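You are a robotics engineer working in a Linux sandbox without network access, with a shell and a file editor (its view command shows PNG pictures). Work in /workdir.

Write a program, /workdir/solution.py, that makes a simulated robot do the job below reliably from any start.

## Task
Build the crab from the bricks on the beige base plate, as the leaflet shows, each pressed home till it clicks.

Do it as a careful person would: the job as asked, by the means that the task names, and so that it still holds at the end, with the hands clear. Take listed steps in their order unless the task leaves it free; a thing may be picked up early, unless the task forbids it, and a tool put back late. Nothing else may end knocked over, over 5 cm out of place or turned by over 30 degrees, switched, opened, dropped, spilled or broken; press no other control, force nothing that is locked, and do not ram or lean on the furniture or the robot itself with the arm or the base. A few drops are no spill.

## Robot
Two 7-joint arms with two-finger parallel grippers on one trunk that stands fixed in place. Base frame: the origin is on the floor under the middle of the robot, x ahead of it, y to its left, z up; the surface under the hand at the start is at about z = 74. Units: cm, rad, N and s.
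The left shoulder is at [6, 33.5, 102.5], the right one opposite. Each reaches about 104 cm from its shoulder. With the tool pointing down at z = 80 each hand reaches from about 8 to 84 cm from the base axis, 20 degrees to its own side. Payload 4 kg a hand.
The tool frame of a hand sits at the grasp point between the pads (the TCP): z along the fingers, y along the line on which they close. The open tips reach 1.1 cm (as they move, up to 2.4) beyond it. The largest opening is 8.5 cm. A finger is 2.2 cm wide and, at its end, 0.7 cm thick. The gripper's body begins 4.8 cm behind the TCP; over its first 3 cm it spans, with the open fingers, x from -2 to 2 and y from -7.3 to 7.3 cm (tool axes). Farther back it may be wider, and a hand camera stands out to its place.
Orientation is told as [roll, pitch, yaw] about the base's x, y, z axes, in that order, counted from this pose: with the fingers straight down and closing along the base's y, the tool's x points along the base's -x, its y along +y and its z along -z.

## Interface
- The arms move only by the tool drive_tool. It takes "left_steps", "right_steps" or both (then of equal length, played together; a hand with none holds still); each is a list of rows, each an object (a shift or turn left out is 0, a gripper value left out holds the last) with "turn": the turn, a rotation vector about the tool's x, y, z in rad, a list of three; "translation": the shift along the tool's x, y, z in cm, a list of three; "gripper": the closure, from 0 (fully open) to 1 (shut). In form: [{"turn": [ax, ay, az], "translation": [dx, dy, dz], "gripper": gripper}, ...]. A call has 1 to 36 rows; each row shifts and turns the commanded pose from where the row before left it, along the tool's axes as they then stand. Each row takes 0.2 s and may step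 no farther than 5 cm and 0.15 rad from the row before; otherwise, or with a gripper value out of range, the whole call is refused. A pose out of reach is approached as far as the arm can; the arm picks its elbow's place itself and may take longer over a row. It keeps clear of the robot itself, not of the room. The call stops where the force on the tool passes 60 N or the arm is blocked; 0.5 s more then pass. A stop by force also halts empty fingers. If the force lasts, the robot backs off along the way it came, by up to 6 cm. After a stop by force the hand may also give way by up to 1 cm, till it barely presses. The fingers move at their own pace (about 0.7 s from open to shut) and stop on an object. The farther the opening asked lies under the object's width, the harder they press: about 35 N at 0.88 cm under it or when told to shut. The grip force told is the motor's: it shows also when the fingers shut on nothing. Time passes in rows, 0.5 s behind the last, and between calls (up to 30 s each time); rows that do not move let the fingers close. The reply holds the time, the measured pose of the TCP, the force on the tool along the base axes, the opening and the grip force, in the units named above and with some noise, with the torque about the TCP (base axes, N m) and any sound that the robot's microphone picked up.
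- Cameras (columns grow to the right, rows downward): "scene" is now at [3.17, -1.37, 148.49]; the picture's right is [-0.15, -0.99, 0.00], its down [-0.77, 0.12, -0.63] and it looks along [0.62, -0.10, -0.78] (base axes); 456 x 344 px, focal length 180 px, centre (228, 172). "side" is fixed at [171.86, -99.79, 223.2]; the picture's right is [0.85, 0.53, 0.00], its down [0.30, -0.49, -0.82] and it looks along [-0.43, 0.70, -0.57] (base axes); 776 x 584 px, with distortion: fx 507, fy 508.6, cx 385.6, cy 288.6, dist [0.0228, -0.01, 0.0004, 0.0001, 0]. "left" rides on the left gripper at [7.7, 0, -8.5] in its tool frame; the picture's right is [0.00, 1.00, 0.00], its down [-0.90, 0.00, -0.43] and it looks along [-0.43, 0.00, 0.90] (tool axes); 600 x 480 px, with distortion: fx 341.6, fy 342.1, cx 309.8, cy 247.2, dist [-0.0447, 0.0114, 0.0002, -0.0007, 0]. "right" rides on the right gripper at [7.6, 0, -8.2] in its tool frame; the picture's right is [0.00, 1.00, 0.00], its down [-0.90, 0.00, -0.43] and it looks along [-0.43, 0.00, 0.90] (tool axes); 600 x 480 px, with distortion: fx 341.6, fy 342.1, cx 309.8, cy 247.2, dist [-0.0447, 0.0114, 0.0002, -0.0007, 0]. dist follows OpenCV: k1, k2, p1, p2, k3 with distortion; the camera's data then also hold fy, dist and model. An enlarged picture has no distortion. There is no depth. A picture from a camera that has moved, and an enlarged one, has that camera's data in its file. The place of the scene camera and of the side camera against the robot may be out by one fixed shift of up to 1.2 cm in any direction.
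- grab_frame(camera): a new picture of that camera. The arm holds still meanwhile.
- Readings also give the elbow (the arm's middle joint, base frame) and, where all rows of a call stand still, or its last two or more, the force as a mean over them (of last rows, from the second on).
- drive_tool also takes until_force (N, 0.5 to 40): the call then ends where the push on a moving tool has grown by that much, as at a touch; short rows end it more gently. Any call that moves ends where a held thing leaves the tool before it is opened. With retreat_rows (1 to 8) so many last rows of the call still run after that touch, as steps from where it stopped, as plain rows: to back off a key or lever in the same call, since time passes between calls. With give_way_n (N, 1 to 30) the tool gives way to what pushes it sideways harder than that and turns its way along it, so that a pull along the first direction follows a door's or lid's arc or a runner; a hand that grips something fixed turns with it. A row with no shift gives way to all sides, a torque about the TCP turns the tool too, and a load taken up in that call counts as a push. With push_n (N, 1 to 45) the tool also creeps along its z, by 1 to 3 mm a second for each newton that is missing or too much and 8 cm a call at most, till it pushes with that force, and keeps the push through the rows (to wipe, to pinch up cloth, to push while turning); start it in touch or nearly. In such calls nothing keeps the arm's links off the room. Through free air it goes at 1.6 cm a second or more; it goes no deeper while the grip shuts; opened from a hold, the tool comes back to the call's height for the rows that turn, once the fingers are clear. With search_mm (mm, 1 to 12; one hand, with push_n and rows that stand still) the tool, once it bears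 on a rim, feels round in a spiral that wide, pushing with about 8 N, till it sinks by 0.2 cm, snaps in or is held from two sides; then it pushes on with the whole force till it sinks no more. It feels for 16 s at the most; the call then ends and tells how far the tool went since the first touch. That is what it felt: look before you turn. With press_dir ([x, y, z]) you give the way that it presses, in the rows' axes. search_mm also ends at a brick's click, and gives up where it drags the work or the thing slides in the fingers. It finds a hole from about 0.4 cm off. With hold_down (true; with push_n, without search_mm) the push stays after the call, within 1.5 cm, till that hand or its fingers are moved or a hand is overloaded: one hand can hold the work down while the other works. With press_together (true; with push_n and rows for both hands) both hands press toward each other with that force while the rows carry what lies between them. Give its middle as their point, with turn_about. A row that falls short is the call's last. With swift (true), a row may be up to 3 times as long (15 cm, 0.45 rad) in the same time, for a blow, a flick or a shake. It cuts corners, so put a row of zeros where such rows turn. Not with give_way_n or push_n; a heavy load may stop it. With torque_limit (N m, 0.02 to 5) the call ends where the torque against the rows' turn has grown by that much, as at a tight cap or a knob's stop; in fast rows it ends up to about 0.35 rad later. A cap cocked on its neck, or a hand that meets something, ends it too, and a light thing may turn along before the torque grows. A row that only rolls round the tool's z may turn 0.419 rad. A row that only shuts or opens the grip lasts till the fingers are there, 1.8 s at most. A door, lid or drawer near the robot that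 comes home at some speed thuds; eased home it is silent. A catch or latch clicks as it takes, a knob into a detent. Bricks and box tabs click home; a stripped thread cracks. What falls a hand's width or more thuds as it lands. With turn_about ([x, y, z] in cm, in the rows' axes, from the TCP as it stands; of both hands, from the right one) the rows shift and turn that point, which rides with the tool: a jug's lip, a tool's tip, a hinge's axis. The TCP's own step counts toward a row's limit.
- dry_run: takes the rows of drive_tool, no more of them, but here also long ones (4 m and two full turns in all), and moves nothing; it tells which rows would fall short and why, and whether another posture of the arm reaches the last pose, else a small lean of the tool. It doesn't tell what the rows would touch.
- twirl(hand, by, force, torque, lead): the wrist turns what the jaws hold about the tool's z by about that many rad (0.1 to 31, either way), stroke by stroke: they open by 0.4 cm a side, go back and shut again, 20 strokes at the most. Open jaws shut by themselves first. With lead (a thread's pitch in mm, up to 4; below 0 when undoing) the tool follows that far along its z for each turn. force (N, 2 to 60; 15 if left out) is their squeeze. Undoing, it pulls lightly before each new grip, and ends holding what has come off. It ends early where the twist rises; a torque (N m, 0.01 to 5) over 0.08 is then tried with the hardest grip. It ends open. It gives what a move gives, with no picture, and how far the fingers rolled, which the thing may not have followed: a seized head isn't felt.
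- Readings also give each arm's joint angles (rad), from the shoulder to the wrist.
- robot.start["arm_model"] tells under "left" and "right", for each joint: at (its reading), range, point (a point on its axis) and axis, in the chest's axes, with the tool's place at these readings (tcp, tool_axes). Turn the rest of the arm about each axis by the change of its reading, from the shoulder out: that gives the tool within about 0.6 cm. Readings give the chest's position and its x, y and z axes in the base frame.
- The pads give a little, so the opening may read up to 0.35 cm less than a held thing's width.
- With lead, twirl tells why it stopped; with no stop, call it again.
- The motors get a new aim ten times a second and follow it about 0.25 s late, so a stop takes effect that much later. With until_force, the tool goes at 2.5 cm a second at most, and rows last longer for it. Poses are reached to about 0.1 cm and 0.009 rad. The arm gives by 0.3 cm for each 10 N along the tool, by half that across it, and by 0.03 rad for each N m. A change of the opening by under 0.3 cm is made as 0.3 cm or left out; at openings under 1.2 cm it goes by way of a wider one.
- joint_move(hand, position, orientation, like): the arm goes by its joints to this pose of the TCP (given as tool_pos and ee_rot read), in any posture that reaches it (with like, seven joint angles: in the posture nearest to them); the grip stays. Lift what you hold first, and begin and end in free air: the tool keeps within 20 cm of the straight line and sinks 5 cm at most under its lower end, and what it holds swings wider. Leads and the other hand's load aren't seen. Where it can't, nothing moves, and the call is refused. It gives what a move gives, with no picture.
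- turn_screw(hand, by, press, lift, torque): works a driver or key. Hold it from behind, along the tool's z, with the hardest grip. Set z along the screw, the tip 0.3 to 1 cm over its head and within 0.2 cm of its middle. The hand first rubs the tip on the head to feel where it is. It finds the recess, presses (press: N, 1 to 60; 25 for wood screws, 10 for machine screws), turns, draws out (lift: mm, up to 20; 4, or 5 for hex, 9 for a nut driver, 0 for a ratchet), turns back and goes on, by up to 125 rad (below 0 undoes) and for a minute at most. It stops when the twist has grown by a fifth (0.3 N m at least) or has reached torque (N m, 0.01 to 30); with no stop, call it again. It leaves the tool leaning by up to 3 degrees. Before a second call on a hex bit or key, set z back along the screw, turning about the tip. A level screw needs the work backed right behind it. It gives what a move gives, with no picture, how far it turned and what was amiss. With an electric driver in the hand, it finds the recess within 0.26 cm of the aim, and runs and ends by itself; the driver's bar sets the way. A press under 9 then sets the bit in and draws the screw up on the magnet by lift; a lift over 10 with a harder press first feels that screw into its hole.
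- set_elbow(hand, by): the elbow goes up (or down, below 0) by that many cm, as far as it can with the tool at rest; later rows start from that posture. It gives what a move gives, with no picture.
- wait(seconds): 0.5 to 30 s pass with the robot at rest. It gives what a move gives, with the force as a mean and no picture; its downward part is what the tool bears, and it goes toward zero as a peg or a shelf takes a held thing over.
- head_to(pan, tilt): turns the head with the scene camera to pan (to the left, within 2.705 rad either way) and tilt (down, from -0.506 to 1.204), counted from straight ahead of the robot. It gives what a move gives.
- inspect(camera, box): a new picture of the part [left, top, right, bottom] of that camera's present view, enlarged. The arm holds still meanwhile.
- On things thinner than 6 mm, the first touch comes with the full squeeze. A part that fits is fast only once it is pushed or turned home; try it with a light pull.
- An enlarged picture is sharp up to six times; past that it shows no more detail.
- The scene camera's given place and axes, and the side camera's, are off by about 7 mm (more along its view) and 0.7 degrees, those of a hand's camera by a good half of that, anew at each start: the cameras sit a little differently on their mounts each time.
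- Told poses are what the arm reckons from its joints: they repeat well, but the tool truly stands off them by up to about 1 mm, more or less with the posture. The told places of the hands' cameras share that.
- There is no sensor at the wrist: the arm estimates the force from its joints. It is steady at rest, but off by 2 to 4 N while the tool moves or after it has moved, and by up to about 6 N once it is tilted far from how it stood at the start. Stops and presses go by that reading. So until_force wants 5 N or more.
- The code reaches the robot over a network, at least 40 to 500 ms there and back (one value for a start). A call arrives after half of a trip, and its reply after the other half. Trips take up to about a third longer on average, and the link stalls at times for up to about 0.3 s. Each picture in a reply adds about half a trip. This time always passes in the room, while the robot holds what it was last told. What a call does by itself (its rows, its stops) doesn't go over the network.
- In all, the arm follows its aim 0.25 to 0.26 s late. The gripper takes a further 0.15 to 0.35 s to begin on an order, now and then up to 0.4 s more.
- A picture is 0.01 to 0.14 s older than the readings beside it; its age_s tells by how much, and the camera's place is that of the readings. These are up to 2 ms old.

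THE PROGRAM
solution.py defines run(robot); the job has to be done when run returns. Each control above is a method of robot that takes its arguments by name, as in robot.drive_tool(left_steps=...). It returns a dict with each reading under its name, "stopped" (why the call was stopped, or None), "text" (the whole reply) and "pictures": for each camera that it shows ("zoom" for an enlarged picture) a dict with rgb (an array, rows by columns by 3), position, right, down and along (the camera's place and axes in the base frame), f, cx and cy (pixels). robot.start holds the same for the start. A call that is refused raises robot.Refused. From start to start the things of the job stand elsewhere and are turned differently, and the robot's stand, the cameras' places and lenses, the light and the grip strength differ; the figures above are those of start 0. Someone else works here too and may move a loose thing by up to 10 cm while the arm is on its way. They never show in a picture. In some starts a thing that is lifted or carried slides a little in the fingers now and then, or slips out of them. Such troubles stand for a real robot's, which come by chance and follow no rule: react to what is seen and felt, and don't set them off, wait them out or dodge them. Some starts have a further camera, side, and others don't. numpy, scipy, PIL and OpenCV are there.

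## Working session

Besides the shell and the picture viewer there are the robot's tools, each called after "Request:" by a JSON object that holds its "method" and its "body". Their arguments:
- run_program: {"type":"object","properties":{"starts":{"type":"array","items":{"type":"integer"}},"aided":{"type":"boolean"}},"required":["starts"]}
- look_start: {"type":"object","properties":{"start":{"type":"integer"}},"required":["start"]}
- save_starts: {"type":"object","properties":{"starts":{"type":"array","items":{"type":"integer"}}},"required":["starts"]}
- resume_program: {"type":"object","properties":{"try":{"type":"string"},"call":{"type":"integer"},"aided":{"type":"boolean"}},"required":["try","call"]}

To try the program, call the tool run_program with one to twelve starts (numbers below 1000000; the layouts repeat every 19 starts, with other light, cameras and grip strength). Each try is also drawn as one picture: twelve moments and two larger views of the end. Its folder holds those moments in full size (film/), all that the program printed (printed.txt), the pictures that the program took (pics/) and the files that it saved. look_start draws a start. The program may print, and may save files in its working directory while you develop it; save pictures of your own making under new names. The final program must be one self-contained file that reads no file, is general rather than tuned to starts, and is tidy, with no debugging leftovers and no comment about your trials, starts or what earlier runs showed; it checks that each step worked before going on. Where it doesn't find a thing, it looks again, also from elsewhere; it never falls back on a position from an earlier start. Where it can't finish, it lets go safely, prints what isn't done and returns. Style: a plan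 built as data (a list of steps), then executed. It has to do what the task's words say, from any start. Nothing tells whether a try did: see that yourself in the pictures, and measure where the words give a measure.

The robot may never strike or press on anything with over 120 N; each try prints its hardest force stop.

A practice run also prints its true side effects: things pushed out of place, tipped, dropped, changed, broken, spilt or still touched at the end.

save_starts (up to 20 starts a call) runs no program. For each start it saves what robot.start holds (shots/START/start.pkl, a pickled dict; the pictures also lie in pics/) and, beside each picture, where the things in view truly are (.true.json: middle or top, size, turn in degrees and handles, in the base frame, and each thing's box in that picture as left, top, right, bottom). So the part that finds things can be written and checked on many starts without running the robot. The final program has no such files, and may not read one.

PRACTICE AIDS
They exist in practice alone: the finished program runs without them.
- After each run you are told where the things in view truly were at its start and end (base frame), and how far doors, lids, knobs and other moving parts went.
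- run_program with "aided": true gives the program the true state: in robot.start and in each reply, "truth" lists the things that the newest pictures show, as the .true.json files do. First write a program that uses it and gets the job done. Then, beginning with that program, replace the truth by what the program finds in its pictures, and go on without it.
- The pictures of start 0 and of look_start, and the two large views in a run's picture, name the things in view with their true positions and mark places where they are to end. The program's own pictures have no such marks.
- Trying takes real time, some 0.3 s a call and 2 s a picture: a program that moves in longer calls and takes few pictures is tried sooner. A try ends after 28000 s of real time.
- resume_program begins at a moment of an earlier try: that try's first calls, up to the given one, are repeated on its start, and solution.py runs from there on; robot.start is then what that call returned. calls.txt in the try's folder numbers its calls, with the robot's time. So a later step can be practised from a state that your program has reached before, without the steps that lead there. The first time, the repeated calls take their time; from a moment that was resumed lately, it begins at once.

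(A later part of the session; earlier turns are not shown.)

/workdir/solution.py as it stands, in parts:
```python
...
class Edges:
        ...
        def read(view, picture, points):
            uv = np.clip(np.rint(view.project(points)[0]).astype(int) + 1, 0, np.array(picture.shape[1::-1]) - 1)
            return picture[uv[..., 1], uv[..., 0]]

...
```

```bash
cd /workdir; sed -n 1,330p src/6_job.py
```

```text
# ------------------------------------------------------------------ the job

ATTEMPTS = 12         # at one step, before the job is given up
# How a brick feels for its studs: how far to each side, in how many lines, how much turned, and where it stops.
SWEEPS = [(0.28, 7, 0, 0), (0.38, 9, 0.012, 0), (0.38, 9, -0.012, 0.7)]


class Setback(Exception):
    """Something went otherwise than planned; the step starts again from a fresh look."""


class Stuck(Exception):
    """The job cannot be finished."""


class Job:
    def __init__(self, robot):
        self.hands = [Hand(robot, 'right'), Hand(robot, 'left')]
        self.builder, self.scene = self.hands[0], Scene()
        self.hand_over = None
        self.holder = self.held = None      # the hand with a brick, and that brick in the tool's axes
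        self.held_width = 0.0               # the opening at which it was gripped
        self.strays = []                    # bricks that do not stand on the table, each where it was last known
        self.setbacks = 0                   # so far in the present step
        self.random = np.random.default_rng(0)

    def choose(self, options):
        """Of (cost, choice) pairs the cheapest; after setbacks other good ones get their chance too."""
        doubt = 0.15 * min(max(self.setbacks - 1, 0), 4)
        return min(options, key=lambda option: option[0] + doubt * self.random.normal(), default=(np.inf, None))

    # -------------------------------------------------- getting about

    def travel(self, hand, goal, width=None):
        """Takes a hand to the goal, over everything on the way, with the other hand out of it."""
        for other in self.hands:
            if other is not hand:
                self.park(other)
        self.pass_over(hand, goal, width)

    def pass_over(self, hand, goal, width=None):
        ends, below = (hand.aim, goal), 2.5
        if hand is self.holder:
            corners = apply(self.held.pose, self.held.kind.shape.corners)
            below = 0.3 - min((corners @ T[2, :3]).min() for T in [hand.aim, *hand.line(*ends, 4.0)])
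        margin = 7 + 8 * max(np.linalg.norm(T[:2, 2]) for T in ends)
        height = max(self.scene.top_along(*ends, margin), hand.table + 2) + below + 0.8
        path = [at_height(T, height) if hand is self.holder or T[2, 2] > -0.7 else backed(T, (T[2, 3] - height) / T[2, 2])
                for T in ends if T[2, 3] < height - 0.05]
        arrived = hand.move(*path, goal, width=width, rest=1)
        self.check_hold(came_from=ends[0])
        if not arrived or not hand.stands_at(goal):
            raise Setback('the %s hand did not get where it was sent' % hand.name)

    def check_hold(self, came_from=None):
        """Notes a brick that has left the fingers; it lies some way back, as the hand takes time to stop."""
        hand = self.holder
        if hand and hand.width < self.held_width - 0.3:
            hand.move(0)
            self.held_width = hand.width
        if hand and hand.width < 1.0:
            back = np.zeros(3) if came_from is None else (came_from - hand.tool)[:3, 3]
            back *= 6 / max(np.linalg.norm(back), 12)
            self.strays.append(Thing(self.held.kind, shifted(hand.tool @ self.held.pose, back)))
            self.holder = self.held = None
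            raise Setback('the %s slipped out of the fingers' % self.strays[-1].kind.name)

    def park(self, hand):
        if not hand.parked:
            winding = np.clip(hand.winding(hand.aim), 0.3, 5.4)
            self.pass_over(hand, hand.facing_out(50, 36 * hand.side, hand.table + 20, winding=winding))
            hand.parked = True

    def look(self, hand):
        view = hand.look()
        held = [Thing(self.held.kind, view.tool @ self.held.pose)] if hand is self.holder else []
        return view, self.scene.update(view, hand.table, held)

    def look_from(self, hand, T):
        """Looks from a tool pose, drawn toward the shoulder if it is out of reach."""
        T = shifted(T, hand.outward(T[:3, 3]) * min(hand.slack(T) - 1, 0))
        self.travel(hand, T, width=None if hand is self.holder else MAX_WIDTH)
        return self.look(hand)

    def look_round(self, hand, place, height, offset):
        """Views of a place from three sides."""
        windings = sorted((0.5, 2.6, 4.7), reverse=bool(hand.winding(hand.aim) > 2.6))
        poses = [hand.facing_out(*place[:2], hand.table + height, winding=winding) for winding in windings]
        return [self.look_from(hand, shifted(T, -offset * T[:3, 0]))[0] for T in poses]

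    def survey(self, shift=0.0, count=3):
        """Each hand looks over its half of the table, near and far."""
        stands = ((56, 20 + shift, 0.0), (72, 28 - shift, 0.2), (70, 8 + shift, 0.3))[:count]
        return [self.look_from(hand, hand.facing_out(x, y * hand.side, hand.table + 24, lean))[0]
                for hand in sorted(self.hands, key=lambda hand: hand.parked) for x, y, lean in stands]

    # -------------------------------------------------- getting ready

    def get_ready(self):
        self.survey(*((self.random.uniform(-8, 8), 3) if self.setbacks else (0, 1)))
        if self.scene.work is None:
            raise Setback('the base plate is not to be seen')
        self.builder = min(self.hands, key=lambda hand: np.linalg.norm(hand.shoulder - self.scene.work[:3, 3]))
        for hand in sorted(self.hands, key=lambda hand: hand.parked):
            if not hand.calibrated:
                self.tune(hand)
        self.scene.bricks = []
        self.survey()

    def tune(self, hand):
        """Feels the table's height, and finds how the hand's camera sits from views all round one place."""
        own = [brick.pose[:3, 3] for brick in self.scene.bricks if brick.pose[1, 3] * hand.side > 0]
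        place = np.median(own, axis=0) if own and hand is not self.builder and self.setbacks < 2 else self.scene.work[:3, 3]
        place = place - hand.outward(place) * max(np.linalg.norm((place - hand.shoulder)[:2]) - 63, 0)
        room = self.scene.free_room(self.scene.things())
        spots = map_spots(room >= min(3.5, room.max()))
        spot = spots[np.linalg.norm(spots - (place - 5 * hand.outward(place))[:2], axis=1).argmin()]
        self.travel(hand, hand.facing_out(*spot, TABLE_HEIGHT + 5.5), width=1.0)
        if not hand.feel(hand.tool, 5) or abs(hand.tool[2, 3] - tip_length(hand.width) - TABLE_HEIGHT) > 0.8:
            raise Setback('the table was not to be felt')
        hand.table = hand.tool[2, 3] - tip_length(hand.width)
        views = self.look_round(hand, place, 16 + 5 * (self.setbacks % 2), 4)
        for _ in range(2):
            correction = calibrate(views, [self.scene.update(view, hand.table) for view in views], hand.table)
            if correction is None:
                raise Setback('the %s camera showed too little to steer by' % hand.name)
            for view in views:
                view.correct(correction)
        hand.correction, hand.calibrated = correction, True

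    # -------------------------------------------------- the plate

    def look_at_work(self):
        """Finds the work anew, from higher up and all over the table if need be."""
        hand, last = self.builder, self.scene.work
        for height, winding in ((14, np.clip(hand.winding(hand.aim), 0.3, 5.4)), (22, 0.4)):
            T = hand.facing_out(*last[:2, 3], hand.table + height, winding=winding)
            if any(thing.kind is PLATE for thing in self.look_from(hand, shifted(T, -3 * T[:3, 0]))[1]):
                return
        self.survey(self.random.uniform(-8, 8))
        if self.scene.work is last:
            raise Setback('the base plate is not to be seen')

    def plate_slack(self, work):
        """How much reach the builder has to spare for the steps to come, with the work at this pose."""
        tools = [work @ seat_of(step) @ hold_pose(step.kind, 0)[0] for step in PLAN if step not in self.scene.built]
        return min(self.builder.slack(backed(tool, 5)) for tool in tools)

    def lay_out(self):
        """Brings the plate well within the builder's reach and settles on a place for handing bricks over."""
        for _ in range(4):
            work, goal = self.scene.work, self.plate_goal()
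            sweep = [Thing(PLATE, shifted(work, t * (goal - work)[:3, 3])) for t in np.linspace(0, 1, 5)]
            self.hand_over = self.hand_over_place(sweep[-1])
            if apart(goal, work) < 1:
                return
            while in_way := [brick for brick in self.scene.bricks
                             if min(gap(footprint(brick) + 0.5 * UP, plate) for plate in sweep) < 0.8]:
                self.set_aside(in_way[0], sweep)
            self.drag_plate(goal)
        if self.plate_slack(self.scene.work) < 0:
            raise Setback('the base plate is out of reach')

    def plate_goal(self):
        work, room = self.scene.work, self.scene.free_room([])
        if self.plate_slack(work) > 1.5 and look_up(room, footprint(Thing(PLATE, work), -1)).min() > 0:
            return work
        options = []
        for shift in itertools.product(np.arange(-20.0, 13), np.arange(-12.0, 13), [0]):
            plate = Thing(PLATE, shifted(work, shift))
            if look_up(room, apply(plate.pose, PLATE.shape.corners)).min() > 1:
                nearness = [max(0, 3 - gap(footprint(brick) + 0.5 * UP, plate))
                            for brick in self.scene.bricks if apart(brick.pose, plate.pose) < 20]
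                strain = max(0, 4 - self.plate_slack(plate.pose))
                options.append((np.linalg.norm(shift) + sum(nearness) + 8 * strain, plate.pose))
        return self.choose(options)[1] if options else work

    def hand_over_place(self, plate):
        """A stretch of table beside the plate that both hands reach, as a thing to keep free."""
        room = self.scene.free_room([plate])
        spots = map_spots(room > 0)
        farthest = np.max([np.linalg.norm(spots - hand.shoulder[:2], axis=1) for hand in self.hands], axis=0)
        merit = np.minimum(look_up(room, spots), 6) - np.maximum(farthest - 66, 0) - 0.01 * farthest
        return Thing(HAND_OVER, flat(*spots[merit.argmax()], self.builder.table, 0))

    def drag_plate(self, goal):
        """Draws the work along the table with the shut fingertips pressed on it."""
        hand, options = self.builder, []
        self.look_at_work()
        way = (goal - self.scene.work)[:3, 3] * (1, 1, 0)
        for thing, spin in itertools.product(self.scene.work_things(), np.arange(4) * np.pi / 2):
            places = [(x, y) for x in (-3.2, 0, 3.2) for y in (-6.4, -3.2, 0, 3.2, 6.4)] if thing.kind is PLATE else [(0, 0)]
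            for x, y in places if not thing.kind.hold else []:
                top = thing.pose @ upright(x, y, thing.kind.shape.size[2] + tip_length(0), spin)
                grip = leaned(hand, Grip(top, thing.pose, 0))
                if grip and hand.reaches(shifted(grip.tool, way)) and \
                        self.scene.clearance(apply(shifted(grip.tool, 0.8 * UP), hand_points(0)), hand.table) > 0.3:
                    lean = np.linalg.norm(grip.tool[:2, 2])
                    options.append((0.3 * apart(top, self.scene.work) + 0.05 * hand.winding(top) + 5 * lean, grip.tool))
        if not options:
            raise Stuck('the work offers no place to draw it by')
        tool = self.choose(options)[1]
        self.travel(hand, shifted(tool, 1.2 * UP), width=0)
        if hand.feel(tool, 1):
            hand.move(shifted(hand.aim, way), pace=0.5, push_n=9)
        hand.move(shifted(hand.aim, 3 * UP), rest=1)
        hand.aim = hand.tool
        self.look_at_work()

    # -------------------------------------------------- fetching bricks

    def room_for(self, hand, grip, brick=None):
        return self.scene.clearance(apply(grip.tool, hand_points(grip.width + FINGER_PLAY)), hand.table, brick)

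    def building_grip(self, step, brick):
        """An upright grip with which the builder can take the brick straight to its seat, or None."""
        hand, options = self.builder, []
        for spin, T in itertools.product((0, np.pi), likenesses(brick)):
            hold, width = hold_pose(step.kind, spin)
            grip, seated = Grip(T @ hold, T, width), self.scene.work @ seat_of(step) @ hold
            if hand.reaches(seated) and hand.reaches(backed(grip.tool, LOOK_BACK)):
                room = self.room_for(hand, grip, brick)
                if room > 0.1:
                    off_plate = apart(seated @ hand.mount, self.scene.work)
                    turning = abs(hand.winding(seated) - hand.winding(grip.tool))
                    options.append((0.2 * off_plate + 0.2 * turning - 3 * min(room, 0.8), grip))
        return self.choose(options)[1]

    def fetching_grip(self, bricks):
        """The hand, the brick and the grip with which one of these bricks is lifted most safely."""
        options = []
        for hand, brick in itertools.product(self.hands, bricks):
            kind, (x, y, _) = brick.kind, brick.kind.shape.size
            holds = [(spin, slide * x) for spin in (0, np.pi) for slide in (0, -0.3, 0.3) if not (kind.hold and slide > 0)]
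            if not kind.hold and y < x < 3.3:
                holds += [(np.pi / 2, 0), (-np.pi / 2, 0)]
            for T, (spin, slide) in itertools.product(likenesses(brick) if kind.period < np.pi else [brick.pose], holds):
                hold, width = hold_pose(kind, spin, slide=slide)
                grip = leaned(hand, Grip(T @ hold, T, width))
                if grip:
                    room, (lean, skew) = self.room_for(hand, grip, brick), abs(grip.tool[2, :2])
                    effort = width + abs(hand.winding(grip.tool) - hand.winding(hand.aim)) + 4 * (hand is not self.builder)
                    options.append((6 * skew + 2 * lean + 0.5 * abs(slide) + 0.05 * effort
                                    - 4 * min(room, 0.6) + 10 * (room < 0), (hand, brick, grip)))
        if not options:
            raise Stuck('a %s lies out of reach' % bricks[0].kind.name)
        return self.choose(options)[1]

    def look_closely(self, hand, brick, grip):
        """Looks at a brick from over its grip; returns the grip fitted to where the brick truly lies."""
        self.travel(hand, backed(grip.tool, LOOK_BACK), width=min(grip.width + FINGER_PLAY + 1, MAX_WIDTH))
        view, seen = self.look(hand)
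        if all(apart(thing.pose, brick.pose) > 1.5 for thing in seen):
            # Glare may hide a brick's colour, but not its edges.
            spins = brick.kind is not BLACK_ROUND
            result = fit([view], alone(brick.kind), brick.pose, level(1, 0.1, 0.005, 0.3 * spins), 0.6, 0.15 * spins)
            if min(result.outline, result.support) > 0.55:
                seen = [Thing(brick.kind, result.pose)]
        for found in seen:
            if found.kind is brick.kind and apart(found.pose, brick.pose) < 1.5:
                T = min(likenesses(found), key=lambda T: abs(wrap(yaw_of(T) - yaw_of(grip.brick))))
                if brick.kind is BLACK_ROUND:
                    T = pose(T[:3, 3], grip.brick[:3, :3])
                T = at_height(T, np.clip(T[2, 3], hand.table - 0.1, hand.table + 0.1))
                if abs(wrap(yaw_of(T) - yaw_of(grip.brick))) < 0.2:
                    return Grip(T @ np.linalg.inv(grip.brick) @ grip.tool, T, grip.width)
        self.scene.forget(brick.pose, seen)
        raise Setback('the %s is not where it was seen' % brick.kind.name)

    def pick(self, hand, brick, grip):
        grip = self.look_closely(hand, brick, grip)
        self.reach_round(hand, brick.kind, grip)
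        self.close_on(hand, brick.kind, grip)
        self.scene.forget(grip.brick)

    def shift_grip_to_studs(self):
        """Lets go of a brick's sides, which has left it centred, and sets the fingertips on its top beside the studs."""
        hand, kind, brick = self.holder, self.held.kind, self.holder.tool @ self.held.pose
        opening = STUD_SPAN + 0.42
        grip = Grip(at_height(hand.tool, brick[2, 3] + BRICK_H + tip_length(opening)), brick, STUD_SPAN)
        self.holder = self.held = None
        self.scene.bricks.append(Thing(kind, brick))
        hand.move(hand.width + 0.7, shifted(hand.aim_for(grip.tool), 1.1 * UP), opening, pace=1.5)
        hand.feel(grip.tool, 0.7)
        if abs((hand.tool - grip.tool)[2, 3]) > 0.27:
            hand.move(backed(hand.aim, 3))
            raise Setback('the fingertips missed the top of the %s' % kind.name)
        self.close_on(hand, kind, grip)
        self.scene.forget(brick)

    def reach_round(self, hand, kind, grip):
        """Lowers the open fingers to either side of a brick."""
        opening = min(grip.width + FINGER_PLAY, MAX_WIDTH)
        over = 0.8 + tip_length(opening) - apply(np.linalg.inv(grip.tool) @ grip.brick, kind.shape.outer)[:, 2].min()
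        hand.move(backed(grip.tool, over), width=opening, rest=2)
        aim = hand.aim_for(grip.tool)
        if not hand.move(backed(aim, over - 0.2), aim, pace=0.5, until_force=8):
            hand.move(backed(hand.aim, 4))
            raise Setback('the fingers met something beside the %s' % kind.name)

    def close_on(self, hand, kind, grip):
        hand.move(0)
        if not -0.45 < hand.width - grip.width < 0.5:
            hand.move(max(grip.width, hand.width) + FINGER_PLAY, backed(hand.aim, 4))
            raise Setback('the fingers missed the %s' % kind.name)
        # The pads centre the brick between them and square it up, unless they caught it askew.
        held = np.linalg.inv(hand.tool) @ grip.brick
        across = max((*held[:3, :3].T, *-held[:3, :3].T), key=lambda axis: axis[1])
        squaring = np.cross(across, (0, 1, 0)) * (1 if hand.width < grip.width + 0.1 else 0.5)
        middle = apply(held, kind.shape.size * UP / 2) * (1, 0, 1)
        held = pose(middle, turn(squaring) @ held[:3, :3]) @ pose(-kind.shape.size * UP / 2)
        self.holder, self.held, self.held_width = hand, Thing(kind, held), hand.width

    def find_spot(self, hand, held, width, avoid=(), step=None):
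        """The tool pose for putting a held brick down in the clear; with a step, where the builder can take it."""
        room, edge = self.scene.free_room([*self.scene.things(), *avoid]), self.scene.free_room([])
        rest = resting(held)
        fingers = [apply(T, hand_points(w + FINGER_PLAY)) for T, w in ((rest, width), hold_pose(held.kind, 0))]
        needed = np.vstack([footprint(Thing(held.kind, np.eye(4)))] + [points[points[:, 2] < 2.4] for points in fingers])
        if tilt_of(rest @ held.pose) > 0.1:
            needed = np.vstack([needed, 1.5 * held.kind.shape.radius * np.vstack([np.eye(3)[:2], -np.eye(3)[:2]])])
        spots = map_spots(room > 1.5)[::3]
        users = (hand, self.builder) if step else (hand,)
        farthest = np.max([np.linalg.norm(spots - user.shoulder[:2], axis=1) for user in users], axis=0)
        detour = np.linalg.norm(spots - (self.scene.work if step else hand.aim)[:2, 3], axis=1)
        ease = 0.15 * np.minimum(look_up(edge, spots), 7) - 0.02 * detour - 0.15 * np.maximum(farthest - 65, 0)
        options = []
        for yaw in np.arange(12) * np.pi / 6:
            margin = look_up(room, spots[:, None] + apply(flat(0, 0, 0, yaw), needed)[:, :2]).min(axis=1, initial=9)
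```

```bash
cd /workdir; sed -n 330,640p src/6_job.py; cat dev/shim.py; cat dev/build.py
```

```text
            margin = look_up(room, spots[:, None] + apply(flat(0, 0, 0, yaw), needed)[:, :2]).min(axis=1, initial=9)
            merit, found = np.minimum(margin, 2.5) + ease - 99 * (margin < 0.7) - 99 * (farthest > 70), 0
            for i in np.argsort(-merit)[:np.clip((merit > -50).sum(), 0, 150)]:
                T = flat(*spots[i], hand.table, yaw)
                grip = Grip(T @ rest, T @ rest @ held.pose, width)
                if hand.reaches(grip.tool) and hand.reaches(backed(grip.tool, 6)) and self.room_for(hand, grip) > 0.3 \
                        and (step is None or self.building_grip(step, Thing(held.kind, T))):
                    options.append((0.1 * abs(hand.winding(grip.tool) - hand.winding(hand.aim)) - merit[i], grip.tool))
                    break
        return self.choose(options)[1]

    def put_down(self, avoid=(), step=None):
        hand = self.holder
        for wishes in ((avoid, step), (avoid,), ()):
            tool = self.find_spot(hand, self.held, hand.width, *wishes)
            if tool is not None:
                break
        else:
            raise Stuck('there is no room to put a brick down')
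        self.travel(hand, shifted(tool, 3.1 * UP))
        hand.feel(tool, 0.6)
        self.check_hold()
        if hand.tool[2, 3] > tool[2, 3] + 1.5:
            self.look_from(hand, hand.facing_out(*tool[:2, 3], hand.table + 14))
            raise Setback('something lies where the %s was to go' % self.held.kind.name)
        self.let_go()

    def let_go(self):
        hand, brick = self.holder, Thing(self.held.kind, self.holder.tool @ self.held.pose)
        self.holder = self.held = None
        if tilt_of(brick.pose) < 0.1:
            self.scene.bricks.append(Thing(brick.kind, flat(*brick.pose[:2, 3], hand.table, yaw_of(brick.pose))))
        else:
            self.strays.append(brick)
        hand.move(hand.width + FINGER_PLAY, backed(hand.aim, 3 + 4 * np.linalg.norm(hand.aim[:2, 2])), pace=1.5)

    def set_aside(self, brick, avoid=()):
        self.pick(*self.fetching_grip([brick]))
        self.put_down([*avoid, self.hand_over])

    def take(self, step):
        """Ends with the step's brick in the builder's hand, by way of the table where it lies awkwardly."""
        for _ in range(5):
            if not self.scene.bricks_of(step.kind):
                self.search_for(step.kind, 1)
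            bricks = sorted(self.scene.bricks_of(step.kind), key=lambda brick: apart(brick.pose, self.hand_over.pose))
            for brick in bricks:
                if grip := self.building_grip(step, brick):
                    return self.pick(self.builder, brick, grip)
            hand, brick, grip = self.fetching_grip(bricks)
            others = [other for other in self.scene.bricks if other is not brick]
            held = Thing(brick.kind, np.linalg.inv(grip.tool) @ grip.brick)
            fingers = apply(grip.tool, hand_points(grip.width + FINGER_PLAY))
            if others and min(gap(fingers, other) for other in others) < 0:
                self.set_aside(min(others, key=lambda other: gap(fingers, other)), [brick])
            elif others and self.find_spot(hand, held, grip.width, step=step) is None:
                self.set_aside(min(others, key=lambda other: apart(other.pose, self.hand_over.pose)))
            else:
                self.pick(hand, brick, grip)
                self.put_down(step=step)
        raise Setback('the %s is not yet within reach' % step.kind.name)

    # -------------------------------------------------- bricks that got away

    def search_for(self, kind, count):
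        """Looks the table over for bricks; if too few stand there, an odd patch of their colour is taken for one."""
        views = self.survey(self.random.uniform(-8, 8))
        if len(self.scene.bricks_of(kind)) < count:
            place = self.scene.odd_place(views, kind.colour, self.builder.table)
            if place is not None:
                self.strays.append(Thing(kind, pose(place)))
            raise Setback('a %s is missing' % kind.name)

    def recover(self):
        """Finds a stray brick and, unless it stands on the table, sets it down there more nearly upright."""
        kind, last = self.strays[-1]
        hand = min(self.hands, key=lambda hand: np.linalg.norm(hand.shoulder - last[:3, 3]))
        before = self.scene.bricks
        views = self.look_round(hand, last[:3, 3], 15, 0)
        known = [brick for brick in self.scene.bricks if any(apart(brick.pose, old.pose) < 1 for old in before)]
        brick = find_stray(views, kind, last[:3, 3], self.scene.work_things() + known, hand.table)
        if brick is None:
            self.strays.pop()
            self.scene.searched.append(last[:3, 3])
            return self.search_for(kind, sum(step.kind is kind for step in PLAN if step not in self.scene.built))
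        body = apply(brick.pose, kind.shape.skin(self.random, 200)[0])
        self.scene.bricks = [other for other in self.scene.bricks if gap(body, other) > -0.3]
        if tilt_of(brick.pose) < 0.08 and brick.pose[2, 3] < hand.table + 0.4:
            self.strays.pop()
            return self.scene.bricks.append(Thing(kind, flat(*brick.pose[:2, 3], hand.table, yaw_of(brick.pose))))
        self.strays[-1] = brick
        hand, grip = self.righting_grip(brick)
        self.travel(hand, backed(grip.tool, LOOK_BACK), width=min(grip.width + FINGER_PLAY + 1, MAX_WIDTH))
        leeway = (0.3, 0.3, 0.3, 0.02, 0.02, 0.02)
        result = fit([hand.look()], alone(kind), grip.brick, leeway, 0.4, 0.03, self.scene.things())
        if result.outline > 0.45:
            grip = Grip(shifted(grip.tool, (result.pose - grip.brick)[:3, 3]), result.pose, grip.width)
        self.reach_round(hand, kind, grip)
        self.close_on(hand, kind, grip)
        self.strays.pop()
        self.put_down()

    def righting_grip(self, brick):
        options = []
        for (cost, plain), hand in itertools.product(sorted(righting_grips(brick), key=lambda item: item[0]), self.hands):
            grip = leaned(hand, plain)
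            if grip:
                room = self.room_for(hand, grip)
                change = np.linalg.norm(step_between(plain.tool, grip.tool) * (1, 1, 1, 3, 3, 3))
                options.append((cost + change - 4 * min(room, 0.4) + 3 * (room < 0), (hand, grip)))
        if not options:
            raise Stuck('a %s lies where it cannot be gripped' % brick.kind.name)
        return self.choose(options)[1]

    # -------------------------------------------------- building

    def sight_held(self, view, known):
        """Measures how the brick sits in the fingers, where it may have slid since it was last seen."""
        kind, expected, work = self.held.kind, view.tool @ self.held.pose, self.scene.work_things()
        x, y, z = view.tool[:3, :3].T
        ways = np.array([np.r_[x, 0, 0, 0], np.r_[z, 0, 0, 0], np.r_[0, 0, 0, y]])
        spins = kind is not BLACK_ROUND
        leeway = np.array([0.08, 0.1, 0.06, 0.003, 0.008, 0.004 * spins]) * (0.3 if known else 1)
        result = fit([view], alone(kind), expected, leeway, blockers=work)
        slid = fit([view], alone(kind), expected, (0.2, 0.15, 0.4, 0.005, 0.08, 0.005 * spins), 0.8, 0.15, work, ways)
        if slid.evidence > result.evidence + 0.15 * abs(result.evidence) + 5:
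            result = slid
        held = np.linalg.inv(view.tool) @ result.pose
        if result.outline > 0.45:
            self.held = Thing(kind, held)
        if result.outline <= 0.45 or tilt_of(FINGERS_DOWN @ held) > 0.1:
            raise Setback('the %s has slid in the fingers' % kind.name)
        return Thing(kind, result.pose)

    def sight(self, step, known=True):
        """Measures the held brick and the work in one picture; returns the tool pose that seats the brick."""
        hand, last, parts = self.builder, self.scene.work, self.scene.parts()
        view = hand.look()
        brick = self.sight_held(view, known)
        if known:
            result = fit([view], parts, last, level(0.3, 0.1, 0.004, 0.02), 0.5, 0.025, [brick])
            work = result.pose if result.outline > 0.5 else None
        else:
            work = find_work(view, parts, hand.table, last, [brick])
        if work is None or apart(work, last) > 1.2:
            raise Setback('the base plate is not where it was seen')
        self.scene.work = work
        return work @ seat_of(step) @ np.linalg.inv(self.held.pose)

    def lower_to_seat(self, step):
        """Sets the held brick on its studs, coming down a little clear of its neighbours."""
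        hand = self.builder
        seat = self.scene.work @ seat_of(step)
        rise = (self.scene.top_along(seat, seat, 7) + 1.2 - seat[2, 3]) * UP
        self.travel(hand, shifted(seat @ np.linalg.inv(self.held.pose), rise))
        aside = 0.25 * self.scene.work[:3, :3] @ open_side(step, self.scene.built)
        aim = hand.aim_for(shifted(self.sight(step, known=False), aside))
        if not hand.move(shifted(aim, rise - 0.3 * UP), shifted(aim, (STUD_H + 0.6) * UP), pace=0.5, until_force=8):
            self.check_hold()
            raise Setback('the %s met something over its seat' % step.kind.name)
        tool = self.sight(step)
        hand.clicked = False
        hand.feel(tool, 0.2)
        self.check_hold()
        if hand.tool[2, 3] > tool[2, 3] + STUD_H + 0.3:
            raise Setback('the %s met something over its seat' % step.kind.name)
        return tool

    def find_studs(self, step, tool):
        """Slides the brick lightly to and fro on the stud tops; True once it has sunk in or the plate follows it."""
        hand, touch = self.builder, self.builder.tool[2, 3]
        away = open_side(step, self.scene.built)
        away = self.scene.work[:3, :3] @ (away if away.any() else (1, 0, 0))
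        for reach, count, twist, stop_aside in SWEEPS:
            centre = hand.loaded(at_height(tool, touch), 0.35, sag=0.15)
            path = [nudged(centre, np.r_[aside * away + along * (-1) ** i * np.cross(away, UP), 0, 0, twist])
                    for i, aside in enumerate(np.linspace(reach, -reach, count)) for along in (-reach / 3, reach / 3, reach)]
            if not hand.clicked:
                hand.move(centre, *path, shifted(centre, stop_aside * away), rest=1)
            self.check_hold()
            if hand.clicked or hand.tool[2, 3] < max(touch - 0.06, tool[2, 3] + STUD_H - 0.035):
                return True
            with contextlib.suppress(Setback):
                tool = self.sight(step)
        return apart(tool, hand.tool) < 0.25

    def seat(self, step):
        for _ in range(3):
            if self.find_studs(step, self.lower_to_seat(step)):
                return
        raise Setback('the %s did not find its studs' % step.kind.name)

    def stand_back(self, step):
        """Lets go of a brick on its seat, rises and looks; returns how far it stands off, in the seat's axes."""
        hand, parts = self.builder, [*self.scene.parts(), Thing(step.kind, seat_of(step))]
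        start = hand.aim
        hand.move(*([hand.width + 0.9] if hand is self.holder else []), shifted(start, 2.5 * UP), pace=1.5)
        self.holder = self.held = None
        hand.move(shifted(start, 5 * UP), width=max(hand.width, 6), rest=3)
        view = hand.look()
        work = find_work(view, parts, hand.table, self.scene.work)
        if work is not None:
            self.scene.work = work
        seat = self.scene.work @ seat_of(step)
        leeway = level(0.3, 0.3, 0.05, 0.05 * (step.kind is not BLACK_ROUND))
        result = fit([view], alone(step.kind), seat, leeway, 0.3, 0.03, self.scene.work_things())
        return step_between(np.eye(4), np.linalg.inv(seat) @ result.pose) if result.outline > 0.4 else np.full(6, np.inf)

    def press(self, step, place):
        """Presses on a place of the brick with the shut fingertips."""
        hand = self.builder
        seat = self.scene.work @ seat_of(step)
        spin = np.pi * (abs(wrap(yaw_of(hand.aim @ FINGERS_DOWN) - yaw_of(seat))) > np.pi / 2)
        tool = seat @ upright(*(place + tip_length(0) * UP), spin)
        hand.move(0, shifted(tool, 1.3 * UP), rest=1)
        hand.feel(tool, 0.4)
        hand.push(54)

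    def press_home(self, step):
        """Pushes the brick in as far as the grip allows, then with the fingertips till it clicks."""
        hand = self.builder
        hand.push(8 if step.by_studs else 30, travel=0.4)
        offset = self.stand_back(step)
        for place in press_places(step.kind) * 2:
            if hand.clicked or np.linalg.norm(offset[:2]) > 0.25:
                break
            self.press(step, place)
            offset = self.stand_back(step)
        lies_home = np.linalg.norm(offset * (1, 1, 1, 3, 3, 3)) < 0.13
        if not (lies_home or hand.clicked and self.shows_built(step, offset)):
            self.strays.append(Thing(step.kind, self.scene.work @ seat_of(step)))
            raise Setback('the %s did not go home' % step.kind.name)

    def shows_built(self, step, offset):
        """Whether a brick that has clicked is on its own seat, with a second look where the first leaves doubt."""
        if np.linalg.norm(offset[:3]) < 0.4:
            return True
        self.look_at_work()
        brick = Thing(step.kind, self.scene.work @ seat_of(step))
        view = self.builder.look()
        return fit([view], alone(step.kind), brick.pose, level(0.1, 0.1, 0.01, 0.01), blockers=self.scene.work_things()).outline > 0.4

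    def build(self, step):
        if self.setbacks and (self.holder or not self.strays):
            self.look_at_work()
        if self.holder:
            self.put_down(step=step if self.held.kind is step.kind else None)
        for _ in range(5):
            if self.strays:
                self.recover()
        if self.strays:
            raise Setback('the %s is not yet upright' % self.strays[-1].kind.name)
        self.lay_out()
        self.take(step)
        if step.by_studs:
            self.shift_grip_to_studs()
        self.seat(step)
        self.press_home(step)
        self.scene.built.append(step)

    # -------------------------------------------------- the whole job

    def persist(self, action, *arguments):
        """Does something, starting over after each setback."""
        for self.setbacks in range(ATTEMPTS):
            try:
                return action(*arguments)
            except Setback as setback:
                print('trying again, as', setback)
        raise Stuck('the same step failed %d times' % ATTEMPTS)

    def carry_out(self, plan):
        self.persist(self.get_ready)
        for step in plan:
            self.persist(self.build, step)
        self.persist(self.look_at_work)

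    def wind_up(self):
        """Puts down what is held and takes both hands clear."""
        if self.holder:
            self.put_down()
        for hand in self.hands:
            self.park(hand)


def run(robot):
    job = Job(robot)
    for stage in (lambda: job.carry_out(PLAN), lambda: job.persist(job.wind_up)):
        try:
            stage()
        except (Stuck, robot.Refused) as reason:
            print('giving up, as', reason)
    for step in PLAN:
        if step not in job.scene.built:
            print('not done: the %s of step %d' % (step.kind.name, step.number))
# ---- development shim
import pickle, time, traceback, functools, copyreg, os
T0=time.time()
def log(*a):
    with open('log.txt','a') as f: print(*a,file=f)
def fmt(T): return '(%.2f %.2f %.2f y%.1f t%.1f)'%(*T[:3,3],np.degrees(yaw_of(T)),np.degrees(np.arccos(min(1,abs(T[2,2])))))
def show(a):
    if isinstance(a,Hand): return a.name
    if isinstance(a,Thing): return a.kind.name+fmt(a.pose)
    if isinstance(a,Step): return 'step%d[%d]'%(a.number,PLAN.index(a))
    if isinstance(a,Grip): return 'grip'+fmt(a.tool)+'w%.2f'%a.width
    if isinstance(a,Kind): return a.name
    if isinstance(a,np.ndarray) and a.shape==(4,4): return fmt(a)
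    if isinstance(a,np.ndarray): return str(a.round(3))
    if isinstance(a,(tuple,list)): return '['+','.join(show(x) for x in a[:4])+']' if len(a)<9 else '[%d]'%len(a)
    if isinstance(a,float): return '%.2f'%a
    if isinstance(a,View): return 'view#%s'%getattr(a,'call','')
    return str(a)[:40]
class Spy:
    def __init__(s,r): s._r=r; s.n=0; s.start=r.start; s.Refused=r.Refused; s.truth=None
    def __getattr__(s,k):
        def call(**a):
            r=getattr(s._r,k)(**a); s.n+=1
            if r.get('truth'): s.truth=r['truth']
            if k=='drive_tool':
                n='left' if 'left_steps' in a else 'right'
                ex=[l[:100] for l in r['text'].split('\n') if not l.startswith(('left_','right_','chest','head','clock','stopped in row','left j','right j'))]+([r['stopped'][:18]] if 'left the' in (r['stopped'] or '') else [])
                log('    .%d %.0f'%(s.n,r['clock']),n[0],len(a[n+'_steps']),r[n+'_tool_pos'],r[n+'_ee_rot'],'F',r[n+'_wrist_force'],'w',r[n+'_width'],r[n+'_gripper_force'],(r['stopped'] or '').split('hand): ')[-1][:28],*ex)
            return r
        return call
def traced(cls,*names):
    for name in names:
        def wrap_(f,name=name):
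            @functools.wraps(f)
            def g(self,*a,**k):
                log('>',name,*map(show,a),*[q+'='+show(v) for q,v in k.items()],'#%d %.0fs'%(SPY.n,time.time()-T0))
                r=f(self,*a,**k)
                if r is not None: log('<',name,show(r))
                return r
            return g
        if hasattr(cls,name): setattr(cls,name,wrap_(getattr(cls,name)))
traced(Job,'survey','tune','look_at_work','drag_plate','pick','shift_grip_to_studs','put_down','set_aside','take','lower_to_seat','find_studs','press','recover','stand_back','righting_grip','search_for','shows_built')
_fit=fit; VERB=[False]
def fit(view,parts,T,*a,**k):
    r=_fit(view,parts,T,*a,**k)
    if VERB[0]: log('  fit',parts[0].kind.name,fmt(r.pose),'d',step_between(T,r.pose).round(3),'o%.2f e%.0f'%(r.outline,r.evidence))
    return r
def verbose(cls,*names):
    for name in names:
        def wrap_(f):
            def g(self,*a,**k):
                VERB[0]=True
                try: return f(self,*a,**k)
                finally: VERB[0]=False
            return g
        if hasattr(cls,name): setattr(cls,name,wrap_(getattr(cls,name)))
verbose(Job,'sight','stand_back')
_look=Hand.look
def look_(self):
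    v=_look(self); v.call=SPY.n
    with open('views.txt','a') as f: print(repr((SPY.n,self.name,self.width,float(self.table),self.mount.round(5).tolist(),self.correction.round(5).tolist(),len(JOB.scene.built),None if JOB.scene.work is None else JOB.scene.work.round(5).tolist(),None if JOB.held is None else (JOB.held[0].name,JOB.held[1].round(5).tolist()))),file=f)
    return v
Hand.look=look_
_update=Scene.update
def update_(self,view,*a,**k):
    r=_update(self,view,*a,**k); log('  saw #%d'%view.call,len(r),'of',len(self.bricks),'plate '+fmt(self.work) if any(t.kind is PLATE for t in r) else ''); return r
Scene.update=update_
_cal=calibrate
def calibrate(*a):
    r=_cal(*a); log('  calibration',None if r is None else step_between(np.eye(4),r).round(4),'table',a[2]); return r
ALLK={k.name:k for k in KINDS+[PLATE,HAND_OVER]}
def pack(o):
    if isinstance(o,Thing): return ('T',o.kind.name,o.pose)
    if isinstance(o,Step): return ('S',PLAN.index(o))
    if isinstance(o,list): return [pack(x) for x in o]
    return o
def unpack(o):
    if isinstance(o,tuple) and o and o[0]=='T': return Thing(ALLK[o[1]],o[2])
    if isinstance(o,tuple) and o and o[0]=='S': return PLAN[o[1]]
    if isinstance(o,list): return [unpack(x) for x in o]
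    return o
def save_state(job):
    st=dict(hands=[{k:v for k,v in h.__dict__.items() if k!='robot'} for h in job.hands],scene={k:pack(v) for k,v in job.scene.__dict__.items()},
            job={k:pack(v) for k,v in job.__dict__.items() if k not in('hands','scene','builder','holder') and not callable(v)},holder=job.holder and job.hands.index(job.holder),builder=job.hands.index(job.builder))
    import gzip; pickle.dump(st,gzip.open('state_%d.pkl'%SPY.n,'wb')); log('== state',SPY.n,'built',len(job.scene.built))
_rec=Job.recover
def rec_(self,*a):
    save_state(self); return _rec(self,*a)
Job.recover=rec_
_fs=find_stray
def find_stray(*a):
    r=_fs(*a); log('  stray',show(r),r and r.pose[2,:3].round(2)); return r
_lay=Job.lay_out
def lay_(self,*a):
    save_state(self); return _lay(self,*a)
Job.lay_out=lay_
_init=Job.__init__
def init_(self,robot):
    global JOB
    JOB=self
    if not RESUME:
        _init(self,robot)
        if HOOK: self.carry_out=lambda plan: HOOK(self)
        return
    import gzip,base64,io
    st=pickle.load(gzip.open(io.BytesIO(base64.b64decode(RESUME))))
    self.hands=[]
    for d in st['hands']:
        h=Hand.__new__(Hand); h.__dict__.update(d); h.robot=robot; self.hands.append(h)
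    self.scene=Scene(); self.scene.__dict__.update({k:unpack(v) for k,v in st['scene'].items()})
    if 'top' not in st['scene']: self.scene.top=self.scene.table.copy()
    self.__dict__.update({k:unpack(v) for k,v in st['job'].items()}); self.builder=self.hands[st['builder']]
    self.holder=None if st.get('holder') is None else self.hands[st['holder']]; self.__dict__.setdefault('strays',[]); self.__dict__.setdefault('setbacks',0); self.__dict__.setdefault('random',np.random.default_rng(0))
    self.get_ready=lambda:None
    self.carry_out=lambda plan: HOOK(self) if HOOK else [self.persist(self.build,st) for st in plan[len(self.scene.built):STOP]]
Job.__init__=init_
_run=run; RESUME=None; HOOK=None; STOP=None; N0=0
_print=print
def print(*a,**k):
    _print(*a,**k)
    if 'file' not in k: log('!!',*a)
def run(robot):
    global SPY
    SPY=Spy(robot); SPY.n=N0
    try: _run(SPY)
    except Exception: log(traceback.format_exc())
    log('end #%d %.0fs real, cpu %.0f'%(SPY.n,time.time()-T0,time.process_time()))
import sys,glob
parts=sorted(glob.glob('/workdir/src/[0-9]_*.py'))
text='\n'.join(open(p).read() for p in parts)
open('/workdir/dev/lib.py','w').write(text)
for extra in sys.argv[1:]:
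    if extra!='final': text+='\n\n'+open(extra).read()
if len(sys.argv)>1: open('/workdir/solution.py','w').write(text)
```

```bash
cd /workdir; python dev/build.py dev/shim.py && python -c "import ast;ast.parse(open('solution.py').read())"; cat dev/R dev/Q dev/S
```

```text
#!/usr/bin/env python
# per-brick summary of runs:  R [-v] runs/...
import sys,re,ast
verbose='-v' in sys.argv
for run in [a for a in sys.argv[1:] if a!='-v']:
    L=open(run+'/log.txt').read().split('\n')
    built=0; rows={}; last=''
    fmax=0
    for l in L:
        m=re.match(r'== state (\d+) built (\d+)',l)
        if m: built=int(m.group(2)); rows.setdefault(built,dict(at=m.group(1),click=0,press=0,off='',F=0,ev=[],rings=0))
        r=rows.get(built) or rows.setdefault(-1,dict(at=0,click=0,press=0,off='',F=0,ev=[],rings=0))
        m=re.match(r'    \.(\d+) (\d+) \w (\d+).*F (\[.*?\]) w ([\d.]+) ([\d.]+)',l)
        if m:
            F=ast.literal_eval(m.group(4)); r['F']=max(r['F'],F[2]); fmax=max(fmax,sum(f*f for f in F)**.5); t=m.group(2); n=m.group(1)
            if 'click' in l: r['click']+=1; r['at_click']=F[2]
            if 'thud' in l: r['ev'].append('thud#'+n)
            if 'held thing' in l: r['ev'].append('left#'+n)
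            if last=='find_studs' and int(m.group(3))>15: r['rings']+=1
            if float(m.group(5))>1.2 and float(m.group(6))>15: grip=m.group(6)
        if l.startswith('> '): last=l.split()[1]
        if l.startswith('> press'): r['press']+=1
        if l.startswith('< stand_back'): r['off']=re.sub(r' +',' ',l[13:])
        if l.startswith('!!'): r['ev'].append('#%s '%n+l[3:].replace('trying again, as ','').replace(' brick',''))
        if l.startswith(('Traceback','  File')) or 'Error' in l: r['ev'].append(l)
    print(run,'t',t,'grip',grip,'Fmax %.0f'%fmax,[l for l in L if l.startswith('end')])
    print('  clicks',''.join(str(r['click']) for b,r in sorted(rows.items()) if b>=0),'presses',''.join(str(r['press']) for b,r in sorted(rows.items()) if b>=0),'rings',''.join(str(min(9,r['rings'])) for b,r in sorted(rows.items()) if b>=0))
    for b,r in sorted(rows.items()):
        if verbose: print('  ',b,'#%s'%r['at'],'F',r['F'],r['off'],*r['ev'])
        elif r['ev']: print('  ',b,'; '.join(r['ev'])[:600])
#!/usr/bin/env python
# seating detail: for each find_studs, the tool and plate offsets ring by ring
import sys,re,ast,numpy as np
for run in sys.argv[2:]:
    L=open(run+'/log.txt').read().split('\n'); cur=None
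    for i,l in enumerate(L):
        m=re.match(r'> find_studs (\S+) \((\S+) (\S+) (\S+) y(\S+)',l)
        if m:
            goal=np.array([float(x) for x in m.groups()[1:4]]); name=m.group(1)
            touch=ast.literal_eval(re.search(r'\[.*?\]',L[i-2]).group(0)); cur=['%s %s %s touch %s'%(run[-6:],name,l.split()[-2],(touch-goal).round(2))]; n=0; continue
        if cur:
            m=re.match(r'    \.(\d+) \d+ \w (\d+) (\[.*?\]).*F (\[.*?\])',l)
            if m:
                p=np.array(ast.literal_eval(m.group(3)))-goal; F=ast.literal_eval(m.group(4))
                if int(m.group(2))>15: n+=1; cur.append('\n    ring %s F%.0f'%(p.round(2),F[2]))
                else: cur.append('z%.2f/%.0f'%(p[2],F[2]))
                if 'click' in l: cur.append('CLICK')
            m=re.match(r'  fit beige.* d \[(.*?)\]',l)
            if m: cur.append('plate+'+','.join('%.2f'%float(x) for x in m.group(1).split()[:2]))
            if l.startswith(('> stand_back','!!')):
                if n>=int(sys.argv[1]): print(*cur)
                cur=None
#!/bin/bash
# short log: S [from_call] [to_call] [run]
R=${3:-$(ls -d /workdir/runs/* | tail -1)}
python - "$R" "${1:-0}" "${2:-99999}" <<'P'
import sys,re
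n=0
for l in open(sys.argv[1]+'/log.txt'):
    m=re.match(r'    \.(\d+)',l) or re.search(r'#(\d+)',l)
    if m: n=int(m.group(1))
    if int(sys.argv[2])<=n<=int(sys.argv[3]) and not l.startswith(('> look_closely','< look_at','> sight','> check_seat')):
        l=l.replace(' brick','').replace('the force on the tool change','touch').replace(', ',' ').replace('    .','.').replace('[ ','[')
        l=re.sub(r'(?<![\d])0\.(\d)',r'.\1',re.sub(r' +',' ',l))
        print(l.rstrip()[:170])
P
```

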